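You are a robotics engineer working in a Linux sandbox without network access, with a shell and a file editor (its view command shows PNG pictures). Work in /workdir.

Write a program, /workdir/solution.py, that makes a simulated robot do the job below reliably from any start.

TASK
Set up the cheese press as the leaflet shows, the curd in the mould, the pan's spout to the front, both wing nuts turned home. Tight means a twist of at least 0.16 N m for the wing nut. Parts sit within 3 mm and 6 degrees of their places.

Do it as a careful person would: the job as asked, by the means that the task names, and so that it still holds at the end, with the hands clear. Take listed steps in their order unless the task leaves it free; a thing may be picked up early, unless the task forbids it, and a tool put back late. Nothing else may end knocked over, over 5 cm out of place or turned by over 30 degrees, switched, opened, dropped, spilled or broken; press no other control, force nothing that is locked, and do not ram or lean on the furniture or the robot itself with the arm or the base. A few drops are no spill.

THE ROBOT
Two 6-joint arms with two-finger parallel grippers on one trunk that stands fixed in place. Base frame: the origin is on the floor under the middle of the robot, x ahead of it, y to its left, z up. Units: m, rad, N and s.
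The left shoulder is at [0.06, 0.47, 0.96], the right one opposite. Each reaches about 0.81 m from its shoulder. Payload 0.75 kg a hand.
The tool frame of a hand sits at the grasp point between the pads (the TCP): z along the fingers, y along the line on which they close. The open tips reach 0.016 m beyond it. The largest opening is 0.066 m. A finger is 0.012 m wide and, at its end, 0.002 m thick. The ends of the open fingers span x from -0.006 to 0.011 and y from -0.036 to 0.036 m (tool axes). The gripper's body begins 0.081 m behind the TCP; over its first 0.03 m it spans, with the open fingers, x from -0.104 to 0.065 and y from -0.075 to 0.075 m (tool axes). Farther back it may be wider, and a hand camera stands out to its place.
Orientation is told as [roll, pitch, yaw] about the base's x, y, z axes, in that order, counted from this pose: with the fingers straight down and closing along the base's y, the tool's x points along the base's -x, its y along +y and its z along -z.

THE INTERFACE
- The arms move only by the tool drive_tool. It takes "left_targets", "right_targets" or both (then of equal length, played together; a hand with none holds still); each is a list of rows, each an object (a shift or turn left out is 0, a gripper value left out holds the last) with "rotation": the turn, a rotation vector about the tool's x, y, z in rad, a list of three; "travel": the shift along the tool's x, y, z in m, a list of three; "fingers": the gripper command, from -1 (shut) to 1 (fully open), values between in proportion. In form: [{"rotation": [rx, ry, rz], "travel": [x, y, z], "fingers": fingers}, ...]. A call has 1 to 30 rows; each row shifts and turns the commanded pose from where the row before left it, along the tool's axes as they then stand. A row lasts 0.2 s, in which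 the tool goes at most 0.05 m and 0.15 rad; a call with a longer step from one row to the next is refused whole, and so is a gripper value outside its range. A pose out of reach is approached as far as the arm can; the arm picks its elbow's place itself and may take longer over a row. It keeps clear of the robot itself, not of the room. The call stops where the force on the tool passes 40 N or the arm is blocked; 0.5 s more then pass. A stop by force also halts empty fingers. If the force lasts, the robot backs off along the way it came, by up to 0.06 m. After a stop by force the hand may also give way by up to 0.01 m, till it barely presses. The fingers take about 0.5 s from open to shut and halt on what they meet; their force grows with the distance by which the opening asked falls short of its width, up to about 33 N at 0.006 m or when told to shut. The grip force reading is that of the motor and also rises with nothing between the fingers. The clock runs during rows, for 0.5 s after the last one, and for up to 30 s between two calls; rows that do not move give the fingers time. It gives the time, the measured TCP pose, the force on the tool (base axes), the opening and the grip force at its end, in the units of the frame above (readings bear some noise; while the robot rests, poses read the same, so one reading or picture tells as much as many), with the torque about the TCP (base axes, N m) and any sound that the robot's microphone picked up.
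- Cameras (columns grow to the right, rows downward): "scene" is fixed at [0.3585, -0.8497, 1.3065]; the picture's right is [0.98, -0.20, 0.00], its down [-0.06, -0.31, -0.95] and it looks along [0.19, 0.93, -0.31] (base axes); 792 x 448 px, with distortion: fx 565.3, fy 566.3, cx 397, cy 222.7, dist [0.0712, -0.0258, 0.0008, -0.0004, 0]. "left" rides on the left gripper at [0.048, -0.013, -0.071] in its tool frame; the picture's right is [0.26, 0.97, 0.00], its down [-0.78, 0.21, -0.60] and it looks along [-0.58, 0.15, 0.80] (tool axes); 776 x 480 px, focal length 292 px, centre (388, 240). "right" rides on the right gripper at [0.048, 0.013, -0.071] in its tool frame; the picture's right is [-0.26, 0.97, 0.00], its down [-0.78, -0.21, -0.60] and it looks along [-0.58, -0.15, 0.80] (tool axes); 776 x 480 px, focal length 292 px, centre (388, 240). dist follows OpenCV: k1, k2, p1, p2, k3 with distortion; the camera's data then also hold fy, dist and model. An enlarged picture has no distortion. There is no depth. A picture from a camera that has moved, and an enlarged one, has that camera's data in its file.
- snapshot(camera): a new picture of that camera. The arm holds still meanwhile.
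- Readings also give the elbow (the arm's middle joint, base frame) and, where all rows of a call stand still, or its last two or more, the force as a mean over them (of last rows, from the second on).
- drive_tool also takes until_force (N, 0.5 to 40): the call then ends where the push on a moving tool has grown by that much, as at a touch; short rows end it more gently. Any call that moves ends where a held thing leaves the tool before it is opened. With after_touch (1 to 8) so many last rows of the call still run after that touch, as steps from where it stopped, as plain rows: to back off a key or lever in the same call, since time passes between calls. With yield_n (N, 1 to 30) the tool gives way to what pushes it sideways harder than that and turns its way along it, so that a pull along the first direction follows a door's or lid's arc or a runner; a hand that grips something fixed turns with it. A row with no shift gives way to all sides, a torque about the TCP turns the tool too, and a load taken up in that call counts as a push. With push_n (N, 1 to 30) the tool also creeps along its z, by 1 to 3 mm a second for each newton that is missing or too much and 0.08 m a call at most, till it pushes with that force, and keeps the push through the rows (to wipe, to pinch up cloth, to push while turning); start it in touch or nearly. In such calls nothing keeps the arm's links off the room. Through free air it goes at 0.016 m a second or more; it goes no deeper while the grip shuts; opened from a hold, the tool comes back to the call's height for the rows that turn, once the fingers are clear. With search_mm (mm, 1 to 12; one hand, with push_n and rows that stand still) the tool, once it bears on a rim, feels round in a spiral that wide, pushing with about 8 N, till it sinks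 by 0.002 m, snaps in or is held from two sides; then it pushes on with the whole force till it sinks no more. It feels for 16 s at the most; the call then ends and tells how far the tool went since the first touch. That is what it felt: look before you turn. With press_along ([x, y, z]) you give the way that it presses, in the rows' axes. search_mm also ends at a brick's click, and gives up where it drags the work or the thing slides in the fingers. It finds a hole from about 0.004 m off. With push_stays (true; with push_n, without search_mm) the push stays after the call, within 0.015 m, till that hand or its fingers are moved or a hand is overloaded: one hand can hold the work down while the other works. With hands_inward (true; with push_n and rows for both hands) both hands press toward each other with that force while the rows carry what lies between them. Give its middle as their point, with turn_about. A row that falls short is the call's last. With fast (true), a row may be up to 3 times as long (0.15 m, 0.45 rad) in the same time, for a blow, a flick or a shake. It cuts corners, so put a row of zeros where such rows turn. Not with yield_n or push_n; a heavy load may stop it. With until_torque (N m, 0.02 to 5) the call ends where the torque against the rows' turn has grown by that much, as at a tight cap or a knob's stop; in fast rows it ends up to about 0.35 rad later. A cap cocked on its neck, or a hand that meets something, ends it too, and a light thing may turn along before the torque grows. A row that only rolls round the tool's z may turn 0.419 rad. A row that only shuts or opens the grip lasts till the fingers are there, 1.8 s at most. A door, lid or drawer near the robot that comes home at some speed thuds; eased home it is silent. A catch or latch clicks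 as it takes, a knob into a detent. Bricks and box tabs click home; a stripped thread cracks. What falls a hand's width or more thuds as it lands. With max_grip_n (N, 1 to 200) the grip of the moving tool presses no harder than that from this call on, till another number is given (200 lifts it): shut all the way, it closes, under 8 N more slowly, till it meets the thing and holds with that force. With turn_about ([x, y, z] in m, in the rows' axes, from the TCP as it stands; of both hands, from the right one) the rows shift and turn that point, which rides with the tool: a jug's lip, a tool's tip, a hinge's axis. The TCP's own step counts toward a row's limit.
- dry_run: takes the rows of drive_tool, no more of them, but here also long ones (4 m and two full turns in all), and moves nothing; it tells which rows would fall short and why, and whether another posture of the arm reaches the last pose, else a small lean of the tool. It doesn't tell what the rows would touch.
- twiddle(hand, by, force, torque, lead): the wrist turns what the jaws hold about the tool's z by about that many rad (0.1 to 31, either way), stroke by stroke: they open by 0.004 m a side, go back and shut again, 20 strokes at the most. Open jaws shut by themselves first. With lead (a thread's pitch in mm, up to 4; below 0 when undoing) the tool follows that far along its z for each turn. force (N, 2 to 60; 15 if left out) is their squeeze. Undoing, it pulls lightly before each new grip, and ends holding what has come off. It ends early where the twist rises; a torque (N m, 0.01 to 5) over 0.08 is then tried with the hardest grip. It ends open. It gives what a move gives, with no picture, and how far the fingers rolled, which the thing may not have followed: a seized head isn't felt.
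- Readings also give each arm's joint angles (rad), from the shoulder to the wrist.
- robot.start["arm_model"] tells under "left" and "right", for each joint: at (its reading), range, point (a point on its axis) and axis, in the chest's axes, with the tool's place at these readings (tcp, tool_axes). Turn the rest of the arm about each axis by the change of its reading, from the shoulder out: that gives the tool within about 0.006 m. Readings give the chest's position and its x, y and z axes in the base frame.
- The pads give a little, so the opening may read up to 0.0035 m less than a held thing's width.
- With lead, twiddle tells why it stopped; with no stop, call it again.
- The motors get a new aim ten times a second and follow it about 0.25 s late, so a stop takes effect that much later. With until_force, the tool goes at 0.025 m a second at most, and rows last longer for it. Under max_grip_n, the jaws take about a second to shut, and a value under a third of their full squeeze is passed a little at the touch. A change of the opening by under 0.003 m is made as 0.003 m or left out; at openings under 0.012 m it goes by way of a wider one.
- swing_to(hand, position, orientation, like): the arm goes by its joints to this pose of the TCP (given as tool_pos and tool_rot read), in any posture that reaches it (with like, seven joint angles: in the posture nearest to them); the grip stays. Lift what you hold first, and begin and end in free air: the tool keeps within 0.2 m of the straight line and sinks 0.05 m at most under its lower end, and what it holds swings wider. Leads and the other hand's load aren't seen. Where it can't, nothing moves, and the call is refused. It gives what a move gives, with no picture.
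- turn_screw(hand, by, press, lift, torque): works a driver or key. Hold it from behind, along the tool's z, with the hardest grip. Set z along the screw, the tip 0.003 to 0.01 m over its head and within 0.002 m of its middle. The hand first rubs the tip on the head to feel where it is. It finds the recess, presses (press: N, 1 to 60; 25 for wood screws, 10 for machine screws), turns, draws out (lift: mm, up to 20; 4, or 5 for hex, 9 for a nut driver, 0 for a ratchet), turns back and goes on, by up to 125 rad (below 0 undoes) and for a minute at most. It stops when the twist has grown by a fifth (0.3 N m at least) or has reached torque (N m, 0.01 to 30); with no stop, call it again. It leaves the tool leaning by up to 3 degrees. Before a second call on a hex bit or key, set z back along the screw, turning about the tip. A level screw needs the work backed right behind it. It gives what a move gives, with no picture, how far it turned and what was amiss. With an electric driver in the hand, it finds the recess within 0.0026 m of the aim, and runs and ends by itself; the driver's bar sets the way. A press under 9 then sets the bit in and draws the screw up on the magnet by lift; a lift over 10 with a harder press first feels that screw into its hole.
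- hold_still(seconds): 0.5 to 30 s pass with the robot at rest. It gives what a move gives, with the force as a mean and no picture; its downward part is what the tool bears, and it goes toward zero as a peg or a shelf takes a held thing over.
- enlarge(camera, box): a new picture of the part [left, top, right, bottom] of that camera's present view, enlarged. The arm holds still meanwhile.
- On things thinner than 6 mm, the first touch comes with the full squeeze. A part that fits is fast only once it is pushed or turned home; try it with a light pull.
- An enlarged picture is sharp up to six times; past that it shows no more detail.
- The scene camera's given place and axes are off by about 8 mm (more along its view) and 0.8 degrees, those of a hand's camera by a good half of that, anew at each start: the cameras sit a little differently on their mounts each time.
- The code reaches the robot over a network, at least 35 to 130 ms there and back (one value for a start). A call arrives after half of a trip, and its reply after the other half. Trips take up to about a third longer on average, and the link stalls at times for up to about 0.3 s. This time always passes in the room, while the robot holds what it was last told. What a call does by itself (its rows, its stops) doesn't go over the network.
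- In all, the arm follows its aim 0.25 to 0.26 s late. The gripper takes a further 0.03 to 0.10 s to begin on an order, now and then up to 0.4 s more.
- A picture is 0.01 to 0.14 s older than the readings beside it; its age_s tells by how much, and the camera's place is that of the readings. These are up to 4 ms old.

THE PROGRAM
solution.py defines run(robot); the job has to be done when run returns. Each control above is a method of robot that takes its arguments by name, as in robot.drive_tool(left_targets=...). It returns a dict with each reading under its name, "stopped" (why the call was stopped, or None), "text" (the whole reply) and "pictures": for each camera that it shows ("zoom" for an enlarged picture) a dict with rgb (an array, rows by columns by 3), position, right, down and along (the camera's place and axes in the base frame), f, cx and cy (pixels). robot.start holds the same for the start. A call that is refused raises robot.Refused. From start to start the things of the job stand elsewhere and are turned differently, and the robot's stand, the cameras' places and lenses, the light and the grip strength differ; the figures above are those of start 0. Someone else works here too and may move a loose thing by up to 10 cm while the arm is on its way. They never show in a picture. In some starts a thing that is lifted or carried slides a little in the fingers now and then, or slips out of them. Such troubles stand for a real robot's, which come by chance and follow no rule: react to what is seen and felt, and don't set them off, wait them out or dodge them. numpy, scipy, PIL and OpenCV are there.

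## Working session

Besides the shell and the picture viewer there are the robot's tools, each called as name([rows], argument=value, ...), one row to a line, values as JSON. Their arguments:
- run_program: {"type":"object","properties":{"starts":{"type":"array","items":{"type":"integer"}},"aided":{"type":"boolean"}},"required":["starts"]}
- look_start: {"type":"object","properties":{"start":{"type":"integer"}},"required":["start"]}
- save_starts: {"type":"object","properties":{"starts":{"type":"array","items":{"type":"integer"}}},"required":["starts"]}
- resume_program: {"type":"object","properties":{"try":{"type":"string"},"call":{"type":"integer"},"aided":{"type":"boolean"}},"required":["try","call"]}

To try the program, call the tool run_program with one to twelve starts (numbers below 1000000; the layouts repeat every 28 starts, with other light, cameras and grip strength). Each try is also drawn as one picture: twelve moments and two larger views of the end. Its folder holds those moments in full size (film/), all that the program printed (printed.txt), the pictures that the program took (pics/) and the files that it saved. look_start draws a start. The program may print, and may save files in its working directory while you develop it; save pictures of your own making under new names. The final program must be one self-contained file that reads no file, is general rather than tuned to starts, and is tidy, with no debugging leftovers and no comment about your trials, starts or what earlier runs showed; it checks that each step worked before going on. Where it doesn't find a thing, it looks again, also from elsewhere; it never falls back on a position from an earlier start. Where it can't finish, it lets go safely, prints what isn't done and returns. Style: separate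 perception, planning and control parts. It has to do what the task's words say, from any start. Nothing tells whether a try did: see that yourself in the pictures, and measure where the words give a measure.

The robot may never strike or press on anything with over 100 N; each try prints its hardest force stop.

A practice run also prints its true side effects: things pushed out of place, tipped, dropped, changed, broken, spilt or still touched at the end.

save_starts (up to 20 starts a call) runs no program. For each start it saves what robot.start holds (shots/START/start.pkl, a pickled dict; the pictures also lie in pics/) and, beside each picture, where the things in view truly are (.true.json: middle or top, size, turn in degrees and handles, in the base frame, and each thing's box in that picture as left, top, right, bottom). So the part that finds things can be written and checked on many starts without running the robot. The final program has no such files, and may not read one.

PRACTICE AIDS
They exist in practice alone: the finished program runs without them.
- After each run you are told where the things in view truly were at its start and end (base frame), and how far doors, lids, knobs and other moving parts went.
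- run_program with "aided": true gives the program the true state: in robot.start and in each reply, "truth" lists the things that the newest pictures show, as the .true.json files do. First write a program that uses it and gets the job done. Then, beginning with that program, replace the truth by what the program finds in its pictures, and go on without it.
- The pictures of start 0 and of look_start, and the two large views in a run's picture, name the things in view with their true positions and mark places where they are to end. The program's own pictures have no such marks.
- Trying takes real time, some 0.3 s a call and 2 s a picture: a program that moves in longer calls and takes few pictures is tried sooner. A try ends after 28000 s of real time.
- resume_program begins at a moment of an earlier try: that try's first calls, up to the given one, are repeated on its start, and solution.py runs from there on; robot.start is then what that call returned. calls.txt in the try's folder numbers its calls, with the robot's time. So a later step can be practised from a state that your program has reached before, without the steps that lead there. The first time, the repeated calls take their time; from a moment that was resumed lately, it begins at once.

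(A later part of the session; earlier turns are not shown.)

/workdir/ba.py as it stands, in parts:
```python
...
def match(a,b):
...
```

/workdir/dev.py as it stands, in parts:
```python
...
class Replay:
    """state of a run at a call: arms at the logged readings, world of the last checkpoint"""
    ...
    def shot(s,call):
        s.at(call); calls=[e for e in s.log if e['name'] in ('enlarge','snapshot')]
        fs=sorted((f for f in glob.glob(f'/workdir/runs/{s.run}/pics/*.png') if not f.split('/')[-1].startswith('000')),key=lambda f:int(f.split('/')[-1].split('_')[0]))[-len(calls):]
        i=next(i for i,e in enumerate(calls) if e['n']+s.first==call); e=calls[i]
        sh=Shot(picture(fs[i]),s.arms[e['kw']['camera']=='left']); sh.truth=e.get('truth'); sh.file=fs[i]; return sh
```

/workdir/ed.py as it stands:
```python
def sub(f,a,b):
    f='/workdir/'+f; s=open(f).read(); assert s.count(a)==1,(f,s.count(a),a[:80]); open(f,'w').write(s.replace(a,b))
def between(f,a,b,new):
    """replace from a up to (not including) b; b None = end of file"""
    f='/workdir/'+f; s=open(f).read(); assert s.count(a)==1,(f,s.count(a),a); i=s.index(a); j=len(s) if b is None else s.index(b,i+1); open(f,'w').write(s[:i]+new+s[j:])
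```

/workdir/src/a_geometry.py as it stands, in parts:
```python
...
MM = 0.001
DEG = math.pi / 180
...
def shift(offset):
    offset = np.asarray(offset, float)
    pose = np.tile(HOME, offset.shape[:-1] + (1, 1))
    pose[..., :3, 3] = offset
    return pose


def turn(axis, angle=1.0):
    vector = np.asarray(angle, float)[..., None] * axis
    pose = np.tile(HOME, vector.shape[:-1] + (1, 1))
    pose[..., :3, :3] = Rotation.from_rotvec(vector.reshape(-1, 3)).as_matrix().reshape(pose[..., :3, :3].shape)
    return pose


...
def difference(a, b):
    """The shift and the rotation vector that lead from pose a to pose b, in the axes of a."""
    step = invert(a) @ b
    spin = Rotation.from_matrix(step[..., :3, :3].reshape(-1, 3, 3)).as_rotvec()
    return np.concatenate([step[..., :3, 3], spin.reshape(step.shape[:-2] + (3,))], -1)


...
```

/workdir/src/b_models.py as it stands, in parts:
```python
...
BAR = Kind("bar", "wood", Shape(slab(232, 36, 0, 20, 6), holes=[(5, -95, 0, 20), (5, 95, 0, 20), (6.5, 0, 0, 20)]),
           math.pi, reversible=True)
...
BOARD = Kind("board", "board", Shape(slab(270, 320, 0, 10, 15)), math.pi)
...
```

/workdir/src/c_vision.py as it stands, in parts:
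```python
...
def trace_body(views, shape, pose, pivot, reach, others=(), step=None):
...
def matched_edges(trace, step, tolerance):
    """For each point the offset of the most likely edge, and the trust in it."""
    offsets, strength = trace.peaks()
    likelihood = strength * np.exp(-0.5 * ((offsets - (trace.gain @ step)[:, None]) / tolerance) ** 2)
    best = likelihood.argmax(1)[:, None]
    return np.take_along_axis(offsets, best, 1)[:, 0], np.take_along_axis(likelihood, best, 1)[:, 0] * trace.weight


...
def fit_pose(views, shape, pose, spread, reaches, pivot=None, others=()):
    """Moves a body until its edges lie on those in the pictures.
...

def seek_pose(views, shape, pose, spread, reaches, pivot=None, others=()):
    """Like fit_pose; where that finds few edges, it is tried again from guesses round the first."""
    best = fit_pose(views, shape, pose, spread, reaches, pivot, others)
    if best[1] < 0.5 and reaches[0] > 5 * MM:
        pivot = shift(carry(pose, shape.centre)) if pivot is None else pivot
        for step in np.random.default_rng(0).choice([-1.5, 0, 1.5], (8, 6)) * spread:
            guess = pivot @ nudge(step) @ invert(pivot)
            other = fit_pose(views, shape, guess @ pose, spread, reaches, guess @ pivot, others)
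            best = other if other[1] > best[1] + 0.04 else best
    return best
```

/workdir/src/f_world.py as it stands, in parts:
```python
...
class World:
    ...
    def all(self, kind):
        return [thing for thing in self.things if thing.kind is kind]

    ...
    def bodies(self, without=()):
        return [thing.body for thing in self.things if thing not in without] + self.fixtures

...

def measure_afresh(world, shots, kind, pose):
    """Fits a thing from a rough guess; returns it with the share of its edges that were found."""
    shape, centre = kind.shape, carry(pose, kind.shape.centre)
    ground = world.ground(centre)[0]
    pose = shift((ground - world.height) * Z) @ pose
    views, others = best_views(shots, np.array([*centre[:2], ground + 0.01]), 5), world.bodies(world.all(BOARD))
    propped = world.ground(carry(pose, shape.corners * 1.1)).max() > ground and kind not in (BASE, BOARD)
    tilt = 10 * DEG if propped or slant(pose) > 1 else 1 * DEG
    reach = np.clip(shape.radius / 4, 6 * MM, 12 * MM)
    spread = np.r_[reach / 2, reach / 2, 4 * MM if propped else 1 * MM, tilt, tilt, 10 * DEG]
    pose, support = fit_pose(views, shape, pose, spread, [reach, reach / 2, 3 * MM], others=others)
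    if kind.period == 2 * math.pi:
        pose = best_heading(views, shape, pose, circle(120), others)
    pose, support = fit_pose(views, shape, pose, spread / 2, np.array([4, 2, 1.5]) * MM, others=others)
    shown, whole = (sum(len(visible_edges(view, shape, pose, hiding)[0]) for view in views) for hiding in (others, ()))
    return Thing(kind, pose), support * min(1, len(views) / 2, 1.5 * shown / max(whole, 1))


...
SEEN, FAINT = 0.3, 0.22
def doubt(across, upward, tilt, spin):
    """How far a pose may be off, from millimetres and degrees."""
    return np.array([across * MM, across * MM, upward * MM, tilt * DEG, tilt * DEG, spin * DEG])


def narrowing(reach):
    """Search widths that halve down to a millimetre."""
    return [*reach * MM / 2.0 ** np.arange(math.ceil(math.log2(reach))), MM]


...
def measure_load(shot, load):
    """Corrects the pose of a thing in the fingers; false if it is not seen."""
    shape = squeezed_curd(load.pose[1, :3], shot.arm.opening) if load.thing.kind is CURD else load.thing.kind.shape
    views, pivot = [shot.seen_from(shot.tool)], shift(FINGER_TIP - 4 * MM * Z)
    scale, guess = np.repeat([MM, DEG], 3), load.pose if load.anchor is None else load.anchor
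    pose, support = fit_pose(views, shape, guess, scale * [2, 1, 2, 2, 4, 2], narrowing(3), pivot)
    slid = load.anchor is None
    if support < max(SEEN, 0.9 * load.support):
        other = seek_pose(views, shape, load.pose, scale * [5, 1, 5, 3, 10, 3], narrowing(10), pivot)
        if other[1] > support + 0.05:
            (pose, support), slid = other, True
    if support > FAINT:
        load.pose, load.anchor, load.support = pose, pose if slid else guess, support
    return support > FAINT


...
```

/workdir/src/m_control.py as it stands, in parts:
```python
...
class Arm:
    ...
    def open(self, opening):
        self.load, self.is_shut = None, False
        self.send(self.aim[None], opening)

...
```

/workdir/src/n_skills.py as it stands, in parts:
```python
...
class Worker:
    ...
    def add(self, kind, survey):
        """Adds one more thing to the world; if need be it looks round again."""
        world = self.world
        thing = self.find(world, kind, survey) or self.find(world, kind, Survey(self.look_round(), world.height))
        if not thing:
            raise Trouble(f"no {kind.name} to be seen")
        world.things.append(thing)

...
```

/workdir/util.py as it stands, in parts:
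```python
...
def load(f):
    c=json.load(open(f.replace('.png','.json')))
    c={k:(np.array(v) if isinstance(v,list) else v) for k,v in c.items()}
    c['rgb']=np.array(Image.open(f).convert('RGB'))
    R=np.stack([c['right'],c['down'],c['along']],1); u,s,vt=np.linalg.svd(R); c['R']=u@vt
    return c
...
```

```bash
cd /workdir; cat src/e_search.py; tail -5 o1.txt; tail -4 o2.txt
```

```text
# ---- Finding things: colours say where to look, edges say what is there -----------------

# The mean and the spread of a material's log brightness, warmth and purple tint.
MATERIALS = {"dark": [(4.0, -0.03, -0.01), (0.35, 0.08, 0.03)], "board": [(4.35, 0.34, 0.07), (0.3, 0.1, 0.035)],
             "wood": [(4.95, 0.25, -0.06), (0.3, 0.06, 0.03)], "brass": [(4.4, 0.52, -0.23), (0.5, 0.13, 0.08)],
             "curd": [(5.2, 0.1, -0.07), (0.25, 0.045, 0.025)], "green": [(4.8, -0.07, -0.45), (0.3, 0.07, 0.1)],
             "blue": [(4.7, -0.45, -0.03), (0.3, 0.09, 0.04)], "pale": [(4.95, 0.01, 0.0), (0.4, 0.06, 0.025)]}


def material_odds(rgb):
    """How likely each pixel shows each material (0 to 255); the picture's greys set its white balance."""
    tone = np.log(cv2.GaussianBlur(np.float32(rgb), (0, 0), 1.3) + 8) @ np.float32([[0, 0.5, 0.5], [1, 0, -1], [0, -0.5, 0.5]])
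    for _ in range(2):
        tone[..., 1:] -= np.median(tone[norm(tone[..., 1:], axis=-1) < 0.2][::20, 1:], axis=0)
    odds = np.array([(1 + np.square((tone - mean) / spread) @ np.float32([1 / 8] * 3)) ** -6
                     for mean, spread in np.float32([*MATERIALS.values()])])
    odds = dict(zip(MATERIALS, odds / (odds.sum(0) + 1e-5)))
    grey = np.float32(rgb[..., 1])
    glitter = cv2.GaussianBlur(abs(grey - cv2.GaussianBlur(grey, (0, 0), 2)), (0, 0), 2)
    odds["coil"] = (odds["pale"] + odds["dark"]) * glitter ** 2 / (glitter ** 2 + 16 ** 2)
    return {material: np.uint8(255 * share) for material, share in odds.items()}


def best_views(shots, point, count):
    """The shots that show a point largest and most from above."""
    shown = [shot for shot in shots if shot.shows(point[None])[0]]
    return sorted(shown, key=lambda shot: -shot.focal * (shot.eye - point)[2] / norm(shot.eye - point) ** 2)[:count]


def stencil(shape, orientation, cell):
    """Weighs a shape's outline from above against a band round it."""
    half = math.ceil(shape.radius / cell) + 6
    spots = (np.indices((2 * half + 1,) * 2).reshape(2, -1).T - half) * cell
    rays = np.insert(spots, 2, -50, axis=1) @ orientation[:3, :3]
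    inside = np.float32(np.isfinite(shape.entry(shape.centre + 50 * orientation[2, :3], rays))).reshape(2 * half + 1, -1)
    band = cv2.dilate(inside, np.ones((11, 11))) - cv2.dilate(inside, np.ones((3, 3)))
    return inside / inside.sum() - band / band.sum()


class Survey:
    """What a number of shots agree to show of the workplace."""
    CELL, LOW = 2 * MM, 16 * MM

    def __init__(self, shots, height):
        self.shots, self.height, self.chart = shots, height, Chart(*WORKPLACE, self.CELL)
        self.odds = [material_odds(shot.rgb) for shot in shots]
        self.levels = {}

    def share(self, material, level=LOW):
        """The share of a material in the views of each spot on a level above the counter."""
        if level not in self.levels:
            votes, total = 0, 0.02
            for shot, odds in zip(self.shots, self.odds):
                pixels, steepness = self.chart.lookup(shot, self.height + level)
                weight = (steepness > 0.4) * steepness ** 4
                votes += weight * np.array([cv2.remap(layer, pixels, None, cv2.INTER_LINEAR) for layer in odds.values()])
                total += weight
            self.levels[level] = dict(zip(self.odds[0], votes / total / 255))
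        return self.levels[level][material]

    def guesses(self, kind):
        """Likely poses of a thing by its colour and outline, with their scores."""
        coarse = math.ceil(kind.shape.radius / 0.045)
        for rest in kind.rests:
            stature = np.ptp(carry(rest, kind.shape.corners)[:, 2])
            share = self.share(kind.material)
            if 0.036 < stature < 0.1:
                share = np.minimum(share, self.share(kind.material, round(stature, 2)))
            share = cv2.blur(share, (coarse, coarse))[::coarse, ::coarse]
            pattern = stencil(kind.shape, rest, coarse * self.CELL)
            period = 2 * math.pi if rest is ON_ITS_SIDE else kind.period
            yaws = np.arange(0, period + 1e-6, min(0.3, 0.012 / kind.shape.radius))
            scores = np.array([cv2.filter2D(share, -1, cv2.warpAffine(
                pattern, cv2.getRotationMatrix2D((len(pattern) // 2,) * 2, yaw / DEG, 1), pattern.shape)) for yaw in yaws])
            best = scores.max(0)
            for row, column in np.argwhere((best == cv2.dilate(best, np.ones((11, 11)))) & (best > 0.08)):
                pose = turn(Z, yaws[scores[:, row, column].argmax()]) @ rest @ shift(-kind.shape.centre)
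                foot = self.height - carry(pose, kind.shape.corners)[:, 2].min()
                yield best[row, column], shift([*self.chart.spots[row * coarse, column * coarse], foot]) @ pose
013_start9 16 unmatched ['follower', 'pan'] front 0.270 40s peak 483 MB
013_start10 16 unmatched [] front 0.280 40s peak 483 MB
013_start11 16 unmatched ['board'] front 0.331 40s peak 483 MB
013_start12 16 unmatched [] front 0.280 40s peak 483 MB
013_start13 16 unmatched ['board'] front 0.332 42s peak 483 MB
  (close look)019_start23 16 unmatched [] front 0.278 56s peak 480 MB
019_start24 16 unmatched [] front 0.280 42s peak 480 MB
019_start25 16 unmatched [] front 0.280 42s peak 480 MB
  (close look)019_start26 16 unmatched [] front 0.330 56s peak 480 MB
```

```bash
cd /workdir; cat > t85.py <<'E'
import pickle,sys,glob,numpy as np
np.set_printoptions(precision=0,suppress=True)
UNI=('pressure bar','press base','drip pan','draining grid','cheese mould','wrapped curd','follower disc','pusher block')
n=0
for f in sorted(glob.glob('/workdir/runs/*/log.pkl')):
    try: lg=pickle.load(open(f,'rb'))
    except Exception: continue
    prev={}; tips=[]; had=False
    for e in lg:
        if 'left_tool_pos' in e: tips.append((e['n'],np.array([e['left_tool_pos'],e['right_tool_pos']])))
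        for t in e.get('truth') or []:
            had=True
            if t['name'] in UNI:
                c=np.array(t['centre'])
                if t['name'] in prev:
                    k,p,y=prev[t['name']]
                    if np.linalg.norm((c-p)[:2])>0.015 and abs(c[2]-p[2])<0.012 and k<e['n']:
                        d=min([np.linalg.norm(x-p,axis=1).min() for m,x in tips if k<=m<=e['n']]+[9])
                        if d>0.05 and c[2]<1.06 and t['name']!='press base' or t['name']=='press base' and d>0.16: print(f.split('/')[-2],k,e['n'],t['name'],p*1e3,(c-p)*1e3,'yaw',y,t['yaw'],'nearest tip %.0f'%(d*1e3))
                prev[t['name']]=(e['n'],c,t['yaw'])
    n+=had
print(n)
E
python3 t85.py | awk '{k=$1" "$2; if(c[k]++<2)print}' | tail -70
```

```text
025_start6 225 226 draining grid [ 436.  201. 1000.] [  0. -27.  -4.] yaw -149.0 -149.0 nearest tip 70
025_start6 248 249 cheese mould [ 277.  177. 1048.] [173.  20.  -3.] yaw -176.0 -176.0 nearest tip 146
025_start6 392 393 pressure bar [ 524. -119.  963.] [-133.   53.    4.] yaw -89.0 173.0 nearest tip 139
025_start6 486 487 press base [ 436.  181. 1032.] [ 7. 33.  1.] yaw -151.0 -167.0 nearest tip 166
025_start6 486 487 drip pan [430. 192. 952.] [10. 35.  0.] yaw -150.0 -166.0 nearest tip 235
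025_start9 60 61 drip pan [432. 161. 978.] [-13. -20.  -3.] yaw -164.0 -164.0 nearest tip 71
025_start9 84 85 draining grid [ 426.  218. 1022.] [80. 47.  2.] yaw -163.0 -163.0 nearest tip 68
025_start9 229 230 pressure bar [ 553. -243.  965.] [-171.  169.   -2.] yaw 83.0 -37.0 nearest tip 248
032_start0 156 157 cheese mould [ 408. 1277.   41.] [ 84. 165.  -1.] yaw 65.0 -117.0 nearest tip 1389
032_start1 47 48 cheese mould [369. 314. 962.] [  9. -29.   0.] yaw -178.0 -178.0 nearest tip 140
032_start1 113 114 drip pan [274. 182. 980.] [  83. -137.   -3.] yaw -88.0 -89.0 nearest tip 192
032_start1 158 159 draining grid [512. 228. 941.] [  7. -20.   0.] yaw -147.0 -170.0 nearest tip 52
032_start1 163 164 draining grid [349.  56. 995.] [-57. 123.   3.] yaw -88.0 -88.0 nearest tip 99
032_start1 165 166 draining grid [292. 179. 998.] [  80. -139.   -4.] yaw -88.0 -89.0 nearest tip 200
032_start10 76 77 draining grid [ 430.  151. 1000.] [126.  59.  -5.] yaw -171.0 -171.0 nearest tip 93
032_start10 78 79 draining grid [556. 210. 995.] [-136.  -83.   -4.] yaw -171.0 -171.0 nearest tip 207
032_start10 105 106 cheese mould [ 280.  207. 1022.] [165. -80.  -6.] yaw 164.0 164.0 nearest tip 149
032_start10 107 108 cheese mould [ 445.  127. 1016.] [-27.  -3.  -6.] yaw 164.0 161.0 nearest tip 71
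032_start10 489 490 press base [ 419.  129. 1032.] [ 6. 15.  0.] yaw -170.0 -174.0 nearest tip 166
032_start10 489 490 drip pan [417. 143. 952.] [ 7. 14.  0.] yaw -170.0 -174.0 nearest tip 234
032_start11 125 126 drip pan [561. 500. 960.] [-27.   3.   0.] yaw -93.0 -152.0 nearest tip 81
032_start11 145 146 drip pan [ 510.   55. 1043.] [-50.  86.  -1.] yaw 47.0 47.0 nearest tip 161
032_start2 66 67 drip pan [523. 522. 964.] [-113. -413.    6.] yaw 107.0 -89.0 nearest tip 408
032_start2 68 69 drip pan [410. 109. 970.] [-64.  14.   3.] yaw -89.0 -89.0 nearest tip 111
032_start2 72 73 drip pan [ 342.  134. 1045.] [-113.   82.    2.] yaw -89.0 -89.0 nearest tip 188
032_start3 61 62 drip pan [ 274.  117. 1004.] [  55. -138.   -3.] yaw -94.0 -94.0 nearest tip 187
032_start3 123 124 draining grid [521. 177. 942.] [14. 13.  1.] yaw 127.0 149.0 nearest tip 54
032_start3 129 130 draining grid [325.   4. 993.] [-40. 111.  -2.] yaw -91.0 -91.0 nearest tip 79
032_start3 133 134 draining grid [286. 114. 996.] [-58. -57.   0.] yaw -91.0 -91.0 nearest tip 131
032_start3 135 136 draining grid [228.  57. 996.] [138. -82.  -2.] yaw -91.0 -91.0 nearest tip 188
032_start3 278 279 follower disc [ 285.  117. 1060.] [  83. -138.   -7.] yaw 35.0 35.0 nearest tip 160
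032_start4 60 61 drip pan [509. 320. 960.] [-14. -28.   3.] yaw -72.0 177.0 nearest tip 59
032_start4 135 136 draining grid [433. -32. 995.] [ -4. -91.  -7.] yaw 163.0 163.0 nearest tip 70
032_start5 47 48 drip pan [329. 195. 981.] [ 81. -42.  -4.] yaw -84.0 -84.0 nearest tip 51
032_start5 86 87 draining grid [555. 354. 971.] [ 17. 179.  -2.] yaw 92.0 -167.0 nearest tip 198
032_start5 120 121 cheese mould [419. 378. 962.] [67. 11.  0.] yaw -93.0 -89.0 nearest tip 97
032_start5 142 143 cheese mould [ 283.  233. 1017.] [137. -82.  -3.] yaw -55.0 -55.0 nearest tip 135
032_start6 106 107 draining grid [510. 421. 942.] [-19. -14.   0.] yaw -75.0 -49.0 nearest tip 63
032_start6 133 134 draining grid [506. 317. 998.] [ -79. -139.   -5.] yaw -152.0 -152.0 nearest tip 205
032_start6 319 320 pressure bar [ 525. -118.  963.] [-132.   39.    1.] yaw -89.0 159.0 nearest tip 140
032_start7 96 97 drip pan [346. -30. 975.] [ 64. -12.   1.] yaw -93.0 -93.0 nearest tip 70
032_start7 98 99 drip pan [410. -42. 976.] [-42.  28.  -5.] yaw -93.0 -94.0 nearest tip 104
032_start7 129 130 draining grid [359. -31. 995.] [-118.   92.    1.] yaw -114.0 -114.0 nearest tip 187
032_start7 131 132 draining grid [241.  61. 996.] [139. -79.  -4.] yaw -114.0 -114.0 nearest tip 143
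032_start7 170 171 cheese mould [ 298.  121. 1018.] [   4. -183.   -2.] yaw 35.0 35.0 nearest tip 143
032_start7 172 173 cheese mould [ 302.  -62. 1016.] [77. 46. -4.] yaw 35.0 35.0 nearest tip 125
032_start8 70 71 drip pan [480. 258. 979.] [ -76. -141.   -4.] yaw 4.0 4.0 nearest tip 105
032_start8 95 96 draining grid [478. 273. 997.] [ -77. -141.   -5.] yaw 3.0 3.0 nearest tip 136
032_start8 123 124 cheese mould [ 261.  210. 1045.] [163. -64.  -3.] yaw 171.0 171.0 nearest tip 143
032_start8 346 347 pressure bar [ 542. -158.  964.] [-149.   99.   -2.] yaw 84.0 -22.0 nearest tip 186
032_start9 52 53 drip pan [ 417.  191. 1044.] [82. 86.  0.] yaw -162.0 -162.0 nearest tip 100
032_start9 105 106 draining grid [ 425.  218. 1014.] [81. 46.  2.] yaw -161.0 -161.0 nearest tip 72
032_start9 109 110 draining grid [ 504.  268. 1023.] [-106.  -94.   -2.] yaw -161.0 -162.0 nearest tip 184
032_start9 383 384 drip pan [401. 141. 952.] [-21.  -8.   0.] yaw -164.0 -160.0 nearest tip 86
032_start9 383 384 draining grid [406. 128. 964.] [-21.  -7.   0.] yaw -164.0 -161.0 nearest tip 79
032_start9 388 389 drip pan [379. 134. 952.] [-14. -13.   0.] yaw -160.0 -161.0 nearest tip 80
032_start9 388 389 draining grid [384. 122. 964.] [-14. -14.   0.] yaw -161.0 -162.0 nearest tip 72
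033_start19 239 240 drip pan [599. 536. 959.] [-27.  -9.   2.] yaw -90.0 -154.0 nearest tip 91
033_start19 261 262 drip pan [ 537.  108. 1043.] [-87.  48.  -3.] yaw 79.0 79.0 nearest tip 159
033_start19 292 293 draining grid [321. 134. 998.] [160.   2.  -6.] yaw -159.0 -159.0 nearest tip 114
033_start19 317 318 draining grid [ 341.   55. 1059.] [91. 78.  0.] yaw 141.0 141.0 nearest tip 123
033_start19 353 354 draining grid [400.  -5. 996.] [ 83. 139.  -8.] yaw 81.0 80.0 nearest tip 209
033_start19 382 383 cheese mould [ 405.  272. 1016.] [  62. -159.    0.] yaw 128.0 128.0 nearest tip 141
033_start19 384 385 cheese mould [ 467.  113. 1016.] [18. 24. -5.] yaw 128.0 130.0 nearest tip 73
033_start19 526 527 pressure bar [ 640. -252.  935.] [-1. 54.  0.] yaw -96.0 -96.0 nearest tip 78
033_start23 37 38 drip pan [488. 356. 934.] [ 17. -71.   0.] yaw -90.0 -92.0 nearest tip 62
033_start23 98 99 drip pan [506. 280. 961.] [-22.  49.   1.] yaw -92.0 3.0 nearest tip 62
033_start23 178 179 cheese mould [ 271.    1. 1017.] [134. -77.  -9.] yaw 119.0 120.0 nearest tip 178
033_start23 232 233 follower disc [ 246.  -75. 1063.] [160.   1. -11.] yaw 5.0 5.0 nearest tip 157
85
```

```bash
cd /workdir; cat > t85.py <<'E'
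import pickle,sys,glob,numpy as np
np.set_printoptions(precision=0,suppress=True)
UNI=('pressure bar','press base','drip pan','draining grid','cheese mould','wrapped curd','follower disc','pusher block')
for f in sorted(glob.glob('/workdir/runs/*/log.pkl')):
    try: lg=pickle.load(open(f,'rb'))
    except Exception: continue
    prev={}; tips=[]; first={}; done=set()
    for e in lg:
        if 'left_tool_pos' in e: tips.append((e['n'],np.array([e['left_tool_pos'],e['right_tool_pos']]),max(e['left_finger_force'],e['right_finger_force'])))
        for t in e.get('truth') or []:
            if t['name'] in UNI and t['name'] not in done:
                c=np.array(t['centre']); first.setdefault(t['name'],c)
                if np.linalg.norm(c-first[t['name']])>0.012:
                    done.add(t['name']); k,p,y=prev[t['name']]
                    if abs(c[2]-p[2])<0.0115 and max([g for m,x,g in tips if k<=m<=e['n']]+[0])<3:
                        d=min([np.linalg.norm(x-p,axis=1).min() for m,x,g in tips if k<=m<=e['n']]+[9])
                        print(f.split('/')[-2],k,e['n'],t['name'],p*1e3,(c-p)*1e3,'yaw',y,t['yaw'],'tip %.0f'%(d*1e3))
                prev[t['name']]=(e['n'],c,t['yaw'])
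E
python3 t85.py | tail -30; ls -d runs/*/log.pkl | wc -l
```

```text
018_start7 25 26 press base [ 437.   -6. 1032.] [0. 9. 7.] yaw -9.0 -11.0 tip 164
020_start1 7 8 pusher block [293. -53. 933.] [ 46. -38.   0.] yaw -169.0 83.0 tip 59
021_start3 39 40 cheese mould [385. 215. 962.] [27. 39.  0.] yaw -90.0 -89.0 tip 161
021_start9 276 277 draining grid [508. 365. 942.] [-6. 55.  0.] yaw -14.0 -14.0 tip 60
023_start3 138 139 wrapped curd [375. 330. 952.] [ 62. -21.   0.] yaw -90.0 -92.0 tip 42
024_start10 165 166 wrapped curd [341. 517. 952.] [-12.  26.   0.] yaw 20.0 42.0 tip 61
024_start10 295 296 follower disc [360. 676. 936.] [-4. 98. -7.] yaw -14.0 -13.0 tip 62
024_start9 106 107 cheese mould [372. 365. 962.] [60. 10.  0.] yaw -89.0 -89.0 tip 99
025_start21 145 146 wrapped curd [379. 454. 952.] [ 0. 18. -1.] yaw -88.0 -101.0 tip 71
032_start1 47 48 cheese mould [369. 314. 962.] [  9. -29.   0.] yaw -178.0 -178.0 tip 140
032_start5 120 121 cheese mould [419. 378. 962.] [67. 11.  0.] yaw -93.0 -89.0 tip 97
033_start19 526 527 pressure bar [ 640. -252.  935.] [-1. 54.  0.] yaw -96.0 -96.0 tip 78
033_start23 37 38 drip pan [488. 356. 934.] [ 17. -71.   0.] yaw -90.0 -92.0 tip 62
97
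```

```bash
cd /workdir; cat o2.txt | tail -2; python3 - <<'E'
from ed import *
sub('src/f_world.py','''def measure_afresh(''','''def best_shift(views, pose, others):
    """The bar's long edges still fit after it was pushed along its length; this finds where its holes and ends are."""
    shifts, scores = np.arange(-55, 56) * 2 * MM, []
    for shifted in pose @ shift(np.outer(shifts, X)):
        trace = trace_body(views, BAR.shape, shifted, shifted, 8 * MM, others, 2 * MM)
        across = trace and (trace.gain[:, 0] * trace.stride) ** 2
        scores.append(matched_edges(trace, np.zeros(6), 1.2)[1] @ across / (trace.weight @ across + 10) if trace else 0)
    return pose @ shift(shifts[(scores + 0.1 * (shifts == 0)).argmax()] * X), np.array(scores)


def measure_afresh(''')
E
cat > t86.py <<'E'
import os; os.environ['OMP_NUM_THREADS']='1'; os.environ['OPENBLAS_NUM_THREADS']='1'
exec(open('dev.py').read()); cv2.setNumThreads(1)
import re
for f in sorted(glob.glob('/workdir/runs/03*/log.txt')+glob.glob('/workdir/runs/02[5-9]*/log.txt')):
    run=f.split('/')[-2]; calls=[int(m[1]) for l in open(f) if (m:=re.match(r'#(\d+) .*fit\d+ thing bar',l))]
    for c in calls[:6]:
        try: R=Replay(run,c); sh=R.shot(c)
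        except Exception as e: continue
        t=next((t for t in sh.truth or [] if t['name']=='pressure bar'),None)
        if not t: continue
        bar=R.world.all(BAR)[0]; others=R.world.bodies([bar,*R.world.all(BOARD)])
        pose=shift(t['centre'])@turn(Z,t['yaw']*DEG)@shift(-10*MM*Z)
        pose,sup=seek_pose([sh],BAR.shape,pose,doubt(4,2,4,4),narrowing(10),None,others)
        t0=time.time(); p,s=best_shift([sh],pose,others); far=abs(np.arange(-55,56))>3
        print(run,c,'tilt',t.get('tilt'),'sup %.2f here %.2f far %.2f at %d  shift %.0f %.1fs'%(sup,s[54:57].max(),s[far].max(),(np.arange(-55,56)*2)[far][s[far].argmax()],difference(pose,p)[0]*1e3,time.time()-t0),flush=True)
E
timeout 570 python3 t86.py
```

```text
  (close look)019_start26 16 unmatched [] front 0.330 56s peak 480 MB
  (close look)019_start27 16 unmatched [] front 0.278 43s peak 480 MB
025_start0 223 tilt 0 sup 0.85 here 0.11 far 0.09 at 12  shift 0 0.7s
025_start0 225 tilt 0 sup 0.76 here 0.02 far 0.09 at -56  shift -0 0.7s
025_start0 240 tilt 7 sup 0.80 here 0.20 far 0.10 at 12  shift 0 0.8s
025_start0 244 tilt 7 sup 0.80 here 0.55 far 0.28 at -22  shift -0 0.7s
025_start0 246 tilt 7 sup 0.54 here 0.07 far 0.09 at 106  shift 0 0.7s
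025_start10 369 tilt 0 sup 0.88 here 0.51 far 0.21 at -106  shift 0 0.6s
025_start10 371 tilt 0 sup 0.84 here 0.42 far 0.18 at -106  shift 0 0.7s
025_start10 381 tilt 0 sup 0.72 here 0.26 far 0.20 at 98  shift 0 0.9s
025_start10 383 tilt 0 sup 0.75 here 0.36 far 0.17 at 94  shift 0 0.9s
025_start12 336 tilt 0 sup 0.88 here 0.33 far 0.18 at 98  shift 0 0.8s
025_start12 338 tilt 0 sup 0.86 here 0.19 far 0.21 at 96  shift 0 0.8s
025_start15 349 tilt 0 sup 0.66 here 0.38 far 0.14 at 66  shift -0 0.7s
025_start15 351 tilt 0 sup 0.24 here 0.04 far 0.12 at 42  shift -0 0.6s
025_start15 363 tilt 0 sup 0.65 here 0.13 far 0.18 at 46  shift 0 0.7s
025_start15 373 tilt 0 sup 0.65 here 0.34 far 0.12 at 68  shift -0 0.7s
025_start15 375 tilt 0 sup 0.25 here 0.03 far 0.13 at 46  shift 0 0.7s
025_start15 388 tilt 0 sup 0.67 here 0.34 far 0.18 at 48  shift -0 0.7s
025_start21 325 tilt 0 sup 0.73 here 0.42 far 0.17 at 94  shift -0 0.7s
025_start21 327 tilt 0 sup 0.76 here 0.17 far 0.12 at 96  shift -0 0.6s
025_start21 342 tilt 0 sup 0.84 here 0.39 far 0.17 at 94  shift -0 0.8s
025_start21 346 tilt 0 sup 0.64 here 0.28 far 0.15 at 94  shift -0 0.8s
025_start21 348 tilt 0 sup 0.71 here 0.09 far 0.09 at 98  shift 0 0.8s
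025_start3 256 tilt 0 sup 0.66 here 0.46 far 0.24 at 22  shift 0 0.7s
025_start3 258 tilt 0 sup 0.77 here 0.11 far 0.10 at 18  shift 0 0.7s
025_start6 385 tilt 0 sup 0.89 here 0.43 far 0.15 at 96  shift 0 0.7s
025_start6 387 tilt 0 sup 0.85 here 0.36 far 0.19 at 108  shift 0 0.8s
025_start6 401 tilt 7 sup 0.88 here 0.46 far 0.17 at -12  shift -0 0.7s
025_start6 405 tilt 7 sup 0.73 here 0.42 far 0.16 at 94  shift 0 0.7s
025_start6 407 tilt 7 sup 0.74 here 0.09 far 0.10 at 96  shift 0 0.8s
025_start9 222 tilt 0 sup 0.92 here 0.46 far 0.17 at -110  shift 0 0.6s
025_start9 224 tilt 0 sup 0.90 here 0.37 far 0.17 at -110  shift -0 0.6s
025_start9 236 tilt 5 sup 0.64 here 0.20 far 0.43 at -14  shift -14 0.8s
025_start9 240 tilt 5 sup 0.60 here 0.08 far 0.41 at -8  shift -8 0.7s
025_start9 242 tilt 5 sup 0.66 here 0.10 far 0.18 at -12  shift -0 0.7s
032_start1 376 tilt 0 sup 0.90 here 0.73 far 0.36 at 32  shift 0 0.6s
032_start1 378 tilt 0 sup 0.85 here 0.69 far 0.21 at 110  shift 0 0.6s
032_start1 390 tilt 1 sup 0.72 here 0.62 far 0.21 at 20  shift -0 0.8s
032_start1 392 tilt 1 sup 0.52 here 0.35 far 0.25 at -100  shift -0 0.8s
032_start10 209 tilt 0 sup 0.88 here 0.74 far 0.20 at -110  shift 0 0.7s
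032_start10 211 tilt 0 sup 0.88 here 0.74 far 0.20 at -110  shift -0 0.6s
032_start10 221 tilt 1 sup 0.48 here 0.57 far 0.20 at -24  shift 0 0.9s
032_start10 223 tilt 1 sup 0.68 here 0.43 far 0.16 at -10  shift -2 1.0s
032_start3 329 tilt 0 sup 0.89 here 0.74 far 0.30 at -18  shift 0 0.6s
032_start3 331 tilt 0 sup 0.88 here 0.71 far 0.21 at -8  shift 0 0.6s
032_start5 307 tilt 11 sup 0.83 here 0.66 far 0.23 at 10  shift 0 0.7s
032_start5 309 tilt 11 sup 0.85 here 0.69 far 0.20 at 110  shift 0 0.7s
032_start5 318 tilt 1 sup 0.82 here 0.69 far 0.25 at -96  shift 0 0.7s
032_start5 320 tilt 1 sup 0.80 here 0.71 far 0.24 at -96  shift 0 0.7s
032_start6 313 tilt 0 sup 0.89 here 0.72 far 0.24 at 110  shift 0 0.7s
032_start6 315 tilt 0 sup 0.87 here 0.68 far 0.21 at -110  shift 0 0.7s
032_start6 326 tilt 7 sup 0.85 here 0.67 far 0.22 at -110  shift 0 0.7s
032_start6 330 tilt 7 sup 0.82 here 0.69 far 0.21 at 110  shift 0 0.6s
032_start6 332 tilt 7 sup 0.81 here 0.70 far 0.22 at 96  shift 0 0.6s
032_start7 318 tilt 0 sup 0.89 here 0.74 far 0.30 at 32  shift -0 0.6s
032_start7 320 tilt 0 sup 0.88 here 0.71 far 0.21 at 110  shift 0 0.6s
032_start8 340 tilt 0 sup 0.91 here 0.46 far 0.16 at -96  shift 0 0.6s
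032_start8 342 tilt 0 sup 0.83 here 0.36 far 0.19 at -110  shift -0 0.7s
032_start8 354 tilt 7 sup 0.85 here 0.44 far 0.16 at 12  shift 0 0.8s
032_start8 359 tilt 7 sup 0.87 here 0.70 far 0.21 at -96  shift 0 0.8s
032_start8 361 tilt 7 sup 0.84 here 0.73 far 0.23 at -26  shift 0 0.8s
033_start19 528 tilt 0 sup 0.86 here 0.68 far 0.32 at 86  shift 0 0.5s
033_start19 530 tilt 0 sup 0.85 here 0.68 far 0.21 at 110  shift 0 0.5s
033_start19 542 tilt 1 sup 0.84 here 0.60 far 0.26 at -96  shift 0 0.8s
033_start19 544 tilt 1 sup 0.84 here 0.47 far 0.16 at -96  shift -0 0.7s
033_start19 662 tilt 1 sup 0.86 here 0.77 far 0.15 at 94  shift 0 0.7s
033_start19 664 tilt 1 sup 0.84 here 0.68 far 0.26 at 98  shift 0 0.7s
033_start23 274 tilt 21 sup 0.82 here 0.69 far 0.21 at -96  shift -0 0.7s
033_start23 276 tilt 21 sup 0.78 here 0.68 far 0.21 at -96  shift 0 0.6s
```

```bash
cd /workdir; python3 - <<'E'
from ed import *
between('src/f_world.py','def best_shift(','def measure_afresh(','')
print(open('ed.py').read())
sub('src/c_vision.py','''def seek_pose(''','''def best_shift(views, pose, others):
    """The bar's long edges still fit after it was pushed along its length; this finds where its holes and ends are."""
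    shifts, scores = np.arange(-55, 56) * 2 * MM, []
    for shifted in pose @ shift(np.outer(shifts, X)):
        trace = trace_body(views, BAR.shape, shifted, shifted, 8 * MM, others, 2 * MM)
        across = trace and (trace.gain[:, 0] * trace.stride) ** 2
        scores.append(matched_edges(trace, np.zeros(6), 1.2)[1] @ across / (trace.weight @ across + 10) if trace else 0)
    return pose @ shift(shifts[(scores + 0.15 * (shifts == 0)).argmax()] * X)


def seek_pose(''')
sub('src/c_vision.py','''            best = other if other[1] > best[1] + 0.04 else best
    return best
''','''            best = other if other[1] > best[1] + 0.04 else best
    if shape is BAR.shape:
        other = fit_pose(views, shape, best_shift(views, best[0], others), spread / 3, reaches[-3:], pivot, others)
        best = other if other[1] > best[1] + 0.02 else best
    return best
''')
sub('src/f_world.py','''    if support < max(SEEN, 0.9 * load.support):''','''    if support < max(SEEN, 0.9 * load.support) or shape is BAR.shape:''')
E
grep -n -A3 "^def best_heading" src/f_world.py | head; grep -c "def measure_afresh" src/f_world.py; python3 lg.py 033_start19 640 720 -a | cut -c1-260 | grep -v "^  f" | head -50
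```

```text
def sub(f,a,b):
    f='/workdir/'+f; s=open(f).read(); assert s.count(a)==1,(f,s.count(a),a[:80]); open(f,'w').write(s.replace(a,b))
def between(f,a,b,new):
    """replace from a up to (not including) b; b None = end of file"""
    f='/workdir/'+f; s=open(f).read(); assert s.count(a)==1,(f,s.count(a),a); i=s.index(a); j=len(s) if b is None else s.index(b,i+1); open(f,'w').write(s[:i]+new+s[j:])

146:def best_heading(views, shape, pose, angles, others=()):
147-    """Of some turns of a round thing about its axis, the one at which the pictures show its spout, tab or wings."""
148-    feature, turned = Shape(*shape.solids[1:]), pose @ turn(Z, angles)
149-    traces = [trace_body(views, feature, pose, pose, 4 * MM, [(shape, pose), *others], 2 * MM) for pose in turned]
1
#642 t1244 r2691 FEEL 15s [-7 -12.6 -0.2]
#651 t1260 r2720 settle 2 [0.39 0.16 -0.96]
#652 t1260 r2722 HOVER [-2.8 -0.8] TRUE (5 37) z238 t1 y-1
#656 t1282 r2773 FEEL 19s [5.5 4.8 0.4]
#658 t1285 r2780 set_aside bar[489 141 1162] t2
#658 t1285 r2782 plan_transfer -> [<left lean -62 az -250 at [418 -120 1055] c0.3 AIR> <right lean -39 az -70 at [418 -120 1055] c0.1 AIR> <right l
#658 t1285 r2782 hand_over <left lean -62 az -250 at [418 -120 1055] c0.3 AIR> <right lean -39 az -70 at [418 -120 1055] c0.1 AIR>
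#660 t1292 r2797 take bar[420 -118 1060] t0 <right lean -39 az -70 at [418 -120 1055] c0.1 AIR>
#666 t1302 r2816 settle 2 [0.5 0.3 -0.34]
#667 t1303 r2818 shut -> 35.9 F [-6 -1.8 0.5]
#672 t1314 r2835 plan_transfer -> [<right lean -41 az -187 at [484 -41 915] c0.1 FINAL>] 0s
#672 t1314 r2835 put_down <right lean -41 az -187 at [484 -41 915] c0.1 FINAL>
#676 t1324 r2854 settle 2 [-0.05 0.09 -2.3 ]
#680 t1329 r2862 !! run Trouble the bar does not go in
#680 t1329 r2862 fit step6:bar
#680 t1329 r2863 plan_transfer -> [<left lean -39 az -187 at [486 -42 916] c1.3> <left lean -39 az -250 at [418 0 1055] c0.1 AIR> <right lean 90 az
#680 t1329 r2863 take bar[486 -42 926] t0 <left lean -39 az -187 at [486 -42 916] c1.3>
#689 t1351 r2897 settle 4 [-0.06 -0.14 1.08]
#690 t1352 r2899 shut -> 35.2 F [3.9 -8.2 0.1]
#692 t1354 r2905 plan_transfer -> [<left lean -40 az -250 at [418 0 1055] c0.1 AIR> <right lean 90 az -250 at [418 0 1055] c0.3 AIR> <right lean -8
#692 t1354 r2905 hand_over <left lean -40 az -250 at [418 0 1055] c0.1 AIR> <right lean 90 az -250 at [418 0 1055] c0.3 AIR>
#695 t1364 r2924 take bar[419 1 1059] t0 <right lean 90 az -250 at [418 0 1055] c0.3 AIR>
#695 t1364 r2924 !! take Trouble the right arm does not reach there
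#695 t1364 r2924 fit step6:bar
#695 t1364 r2924 plan_transfer -> [<left lean -39 az -250 at [418 0 1055] c0.1 AIR> <right lean 90 az -250 at [418 0 1055] c0.3 AIR> <right lean -8
#695 t1364 r2924 hand_over <left lean -39 az -250 at [418 0 1055] c0.1 AIR> <right lean 90 az -250 at [418 0 1055] c0.3 AIR>
#697 t1366 r2929 take bar[418 -2 1060] t0 <right lean 90 az -250 at [418 0 1055] c0.3 AIR>
#697 t1366 r2929 !! take Trouble the right arm does not reach there
#697 t1366 r2929 fit step6:bar
#697 t1366 r2930 plan_transfer -> [<left lean -39 az -250 at [418 0 1055] c0.1 AIR> <right lean 90 az -250 at [418 0 1055] c0.3 AIR> <right lean -8
#697 t1366 r2930 hand_over <left lean -39 az -250 at [418 0 1055] c0.1 AIR> <right lean 90 az -250 at [418 0 1055] c0.3 AIR>
#698 t1366 r2933 take bar[418 -2 1060] t0 <right lean 90 az -250 at [418 0 1055] c0.3 AIR>
#698 t1366 r2933 !! take Trouble the right arm does not reach there
#698 t1366 r2933 withdraw 
#698 t1366 r2933 set_aside bar[418 -2 1060] t0
#698 t1366 r2934 plan_transfer -> [<left lean -39 az 81 at [477 531 925] c0.0 FINAL>] 0s
#698 t1366 r2934 put_down <left lean -39 az 81 at [477 531 925] c0.0 FINAL>
#701 t1378 r2948 settle 1 [0.28 -0.41 -0.39]
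#706 t1386 r2960 end
```

```bash
cd /workdir; sed -n '1,30p;/^class Solid/,/^# ---- The arm/p' src/a_geometry.py | head -215; grep -n "^class\|^def" src/a_geometry.py | tr '\n' ' '
```

```text
"""Sets up the cheese press as its leaflet shows.

The file has these parts:
  GEOMETRY    poses, the arms' kinematics and the shapes of the hand and of the parts
  PERCEPTION  calibration of the arms and cameras, finding and measuring the parts
  PLANNING    grasps, regrasps, free paths and a working place for the press
  CONTROL     precise moves of the soft arms
  THE JOB     the leaflet's steps, each checked before the next

Lengths are in metres, but in millimetres in the tables of shapes. A pose is a 4 x 4 matrix.
"""
import contextlib
import copy
import functools
import itertools
import math
from dataclasses import dataclass, field

import cv2
import numpy as np
from numpy.linalg import inv as invert
from numpy.linalg import norm
from scipy.ndimage import distance_transform_edt, map_coordinates
from scipy.sparse import csr_matrix
from scipy.sparse.csgraph import dijkstra
from scipy.spatial import ConvexHull
from scipy.spatial.distance import cdist
from scipy.spatial.transform import Rotation

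# ======================================================================================
40:class Trouble(Exception): 44:def unit(v): 48:def wrap(angle, period=2 * math.pi): 52:def shift(offset): 59:def turn(axis, angle=1.0): 66:def nudge(step): 71:def difference(a, b): 78:def carry(pose, points): 86:def place_of(pose): 90:def heading(pose, axis=0): 94:def slant(pose): 99:def levelled(pose): 103:def leaning(azimuth, lean, spin=0.0): 108:def combinations(*values): 112:def circle(count): 125:def link_poses(shoulder, q): 133:def tool_pose(shoulder, q): 137:def joint_angles(shoulder, tool): 154:def along_lines(starts, ends, step): 162:def along_ring(radius, centre, step): 168:def joined(pieces): 172:class Lathe: 230:class Hull: 271:def box(xs, ys, zs): 275:def slab(length, width, z0, z1, rounding): 281:class Placed: 299:class Shape: 
```

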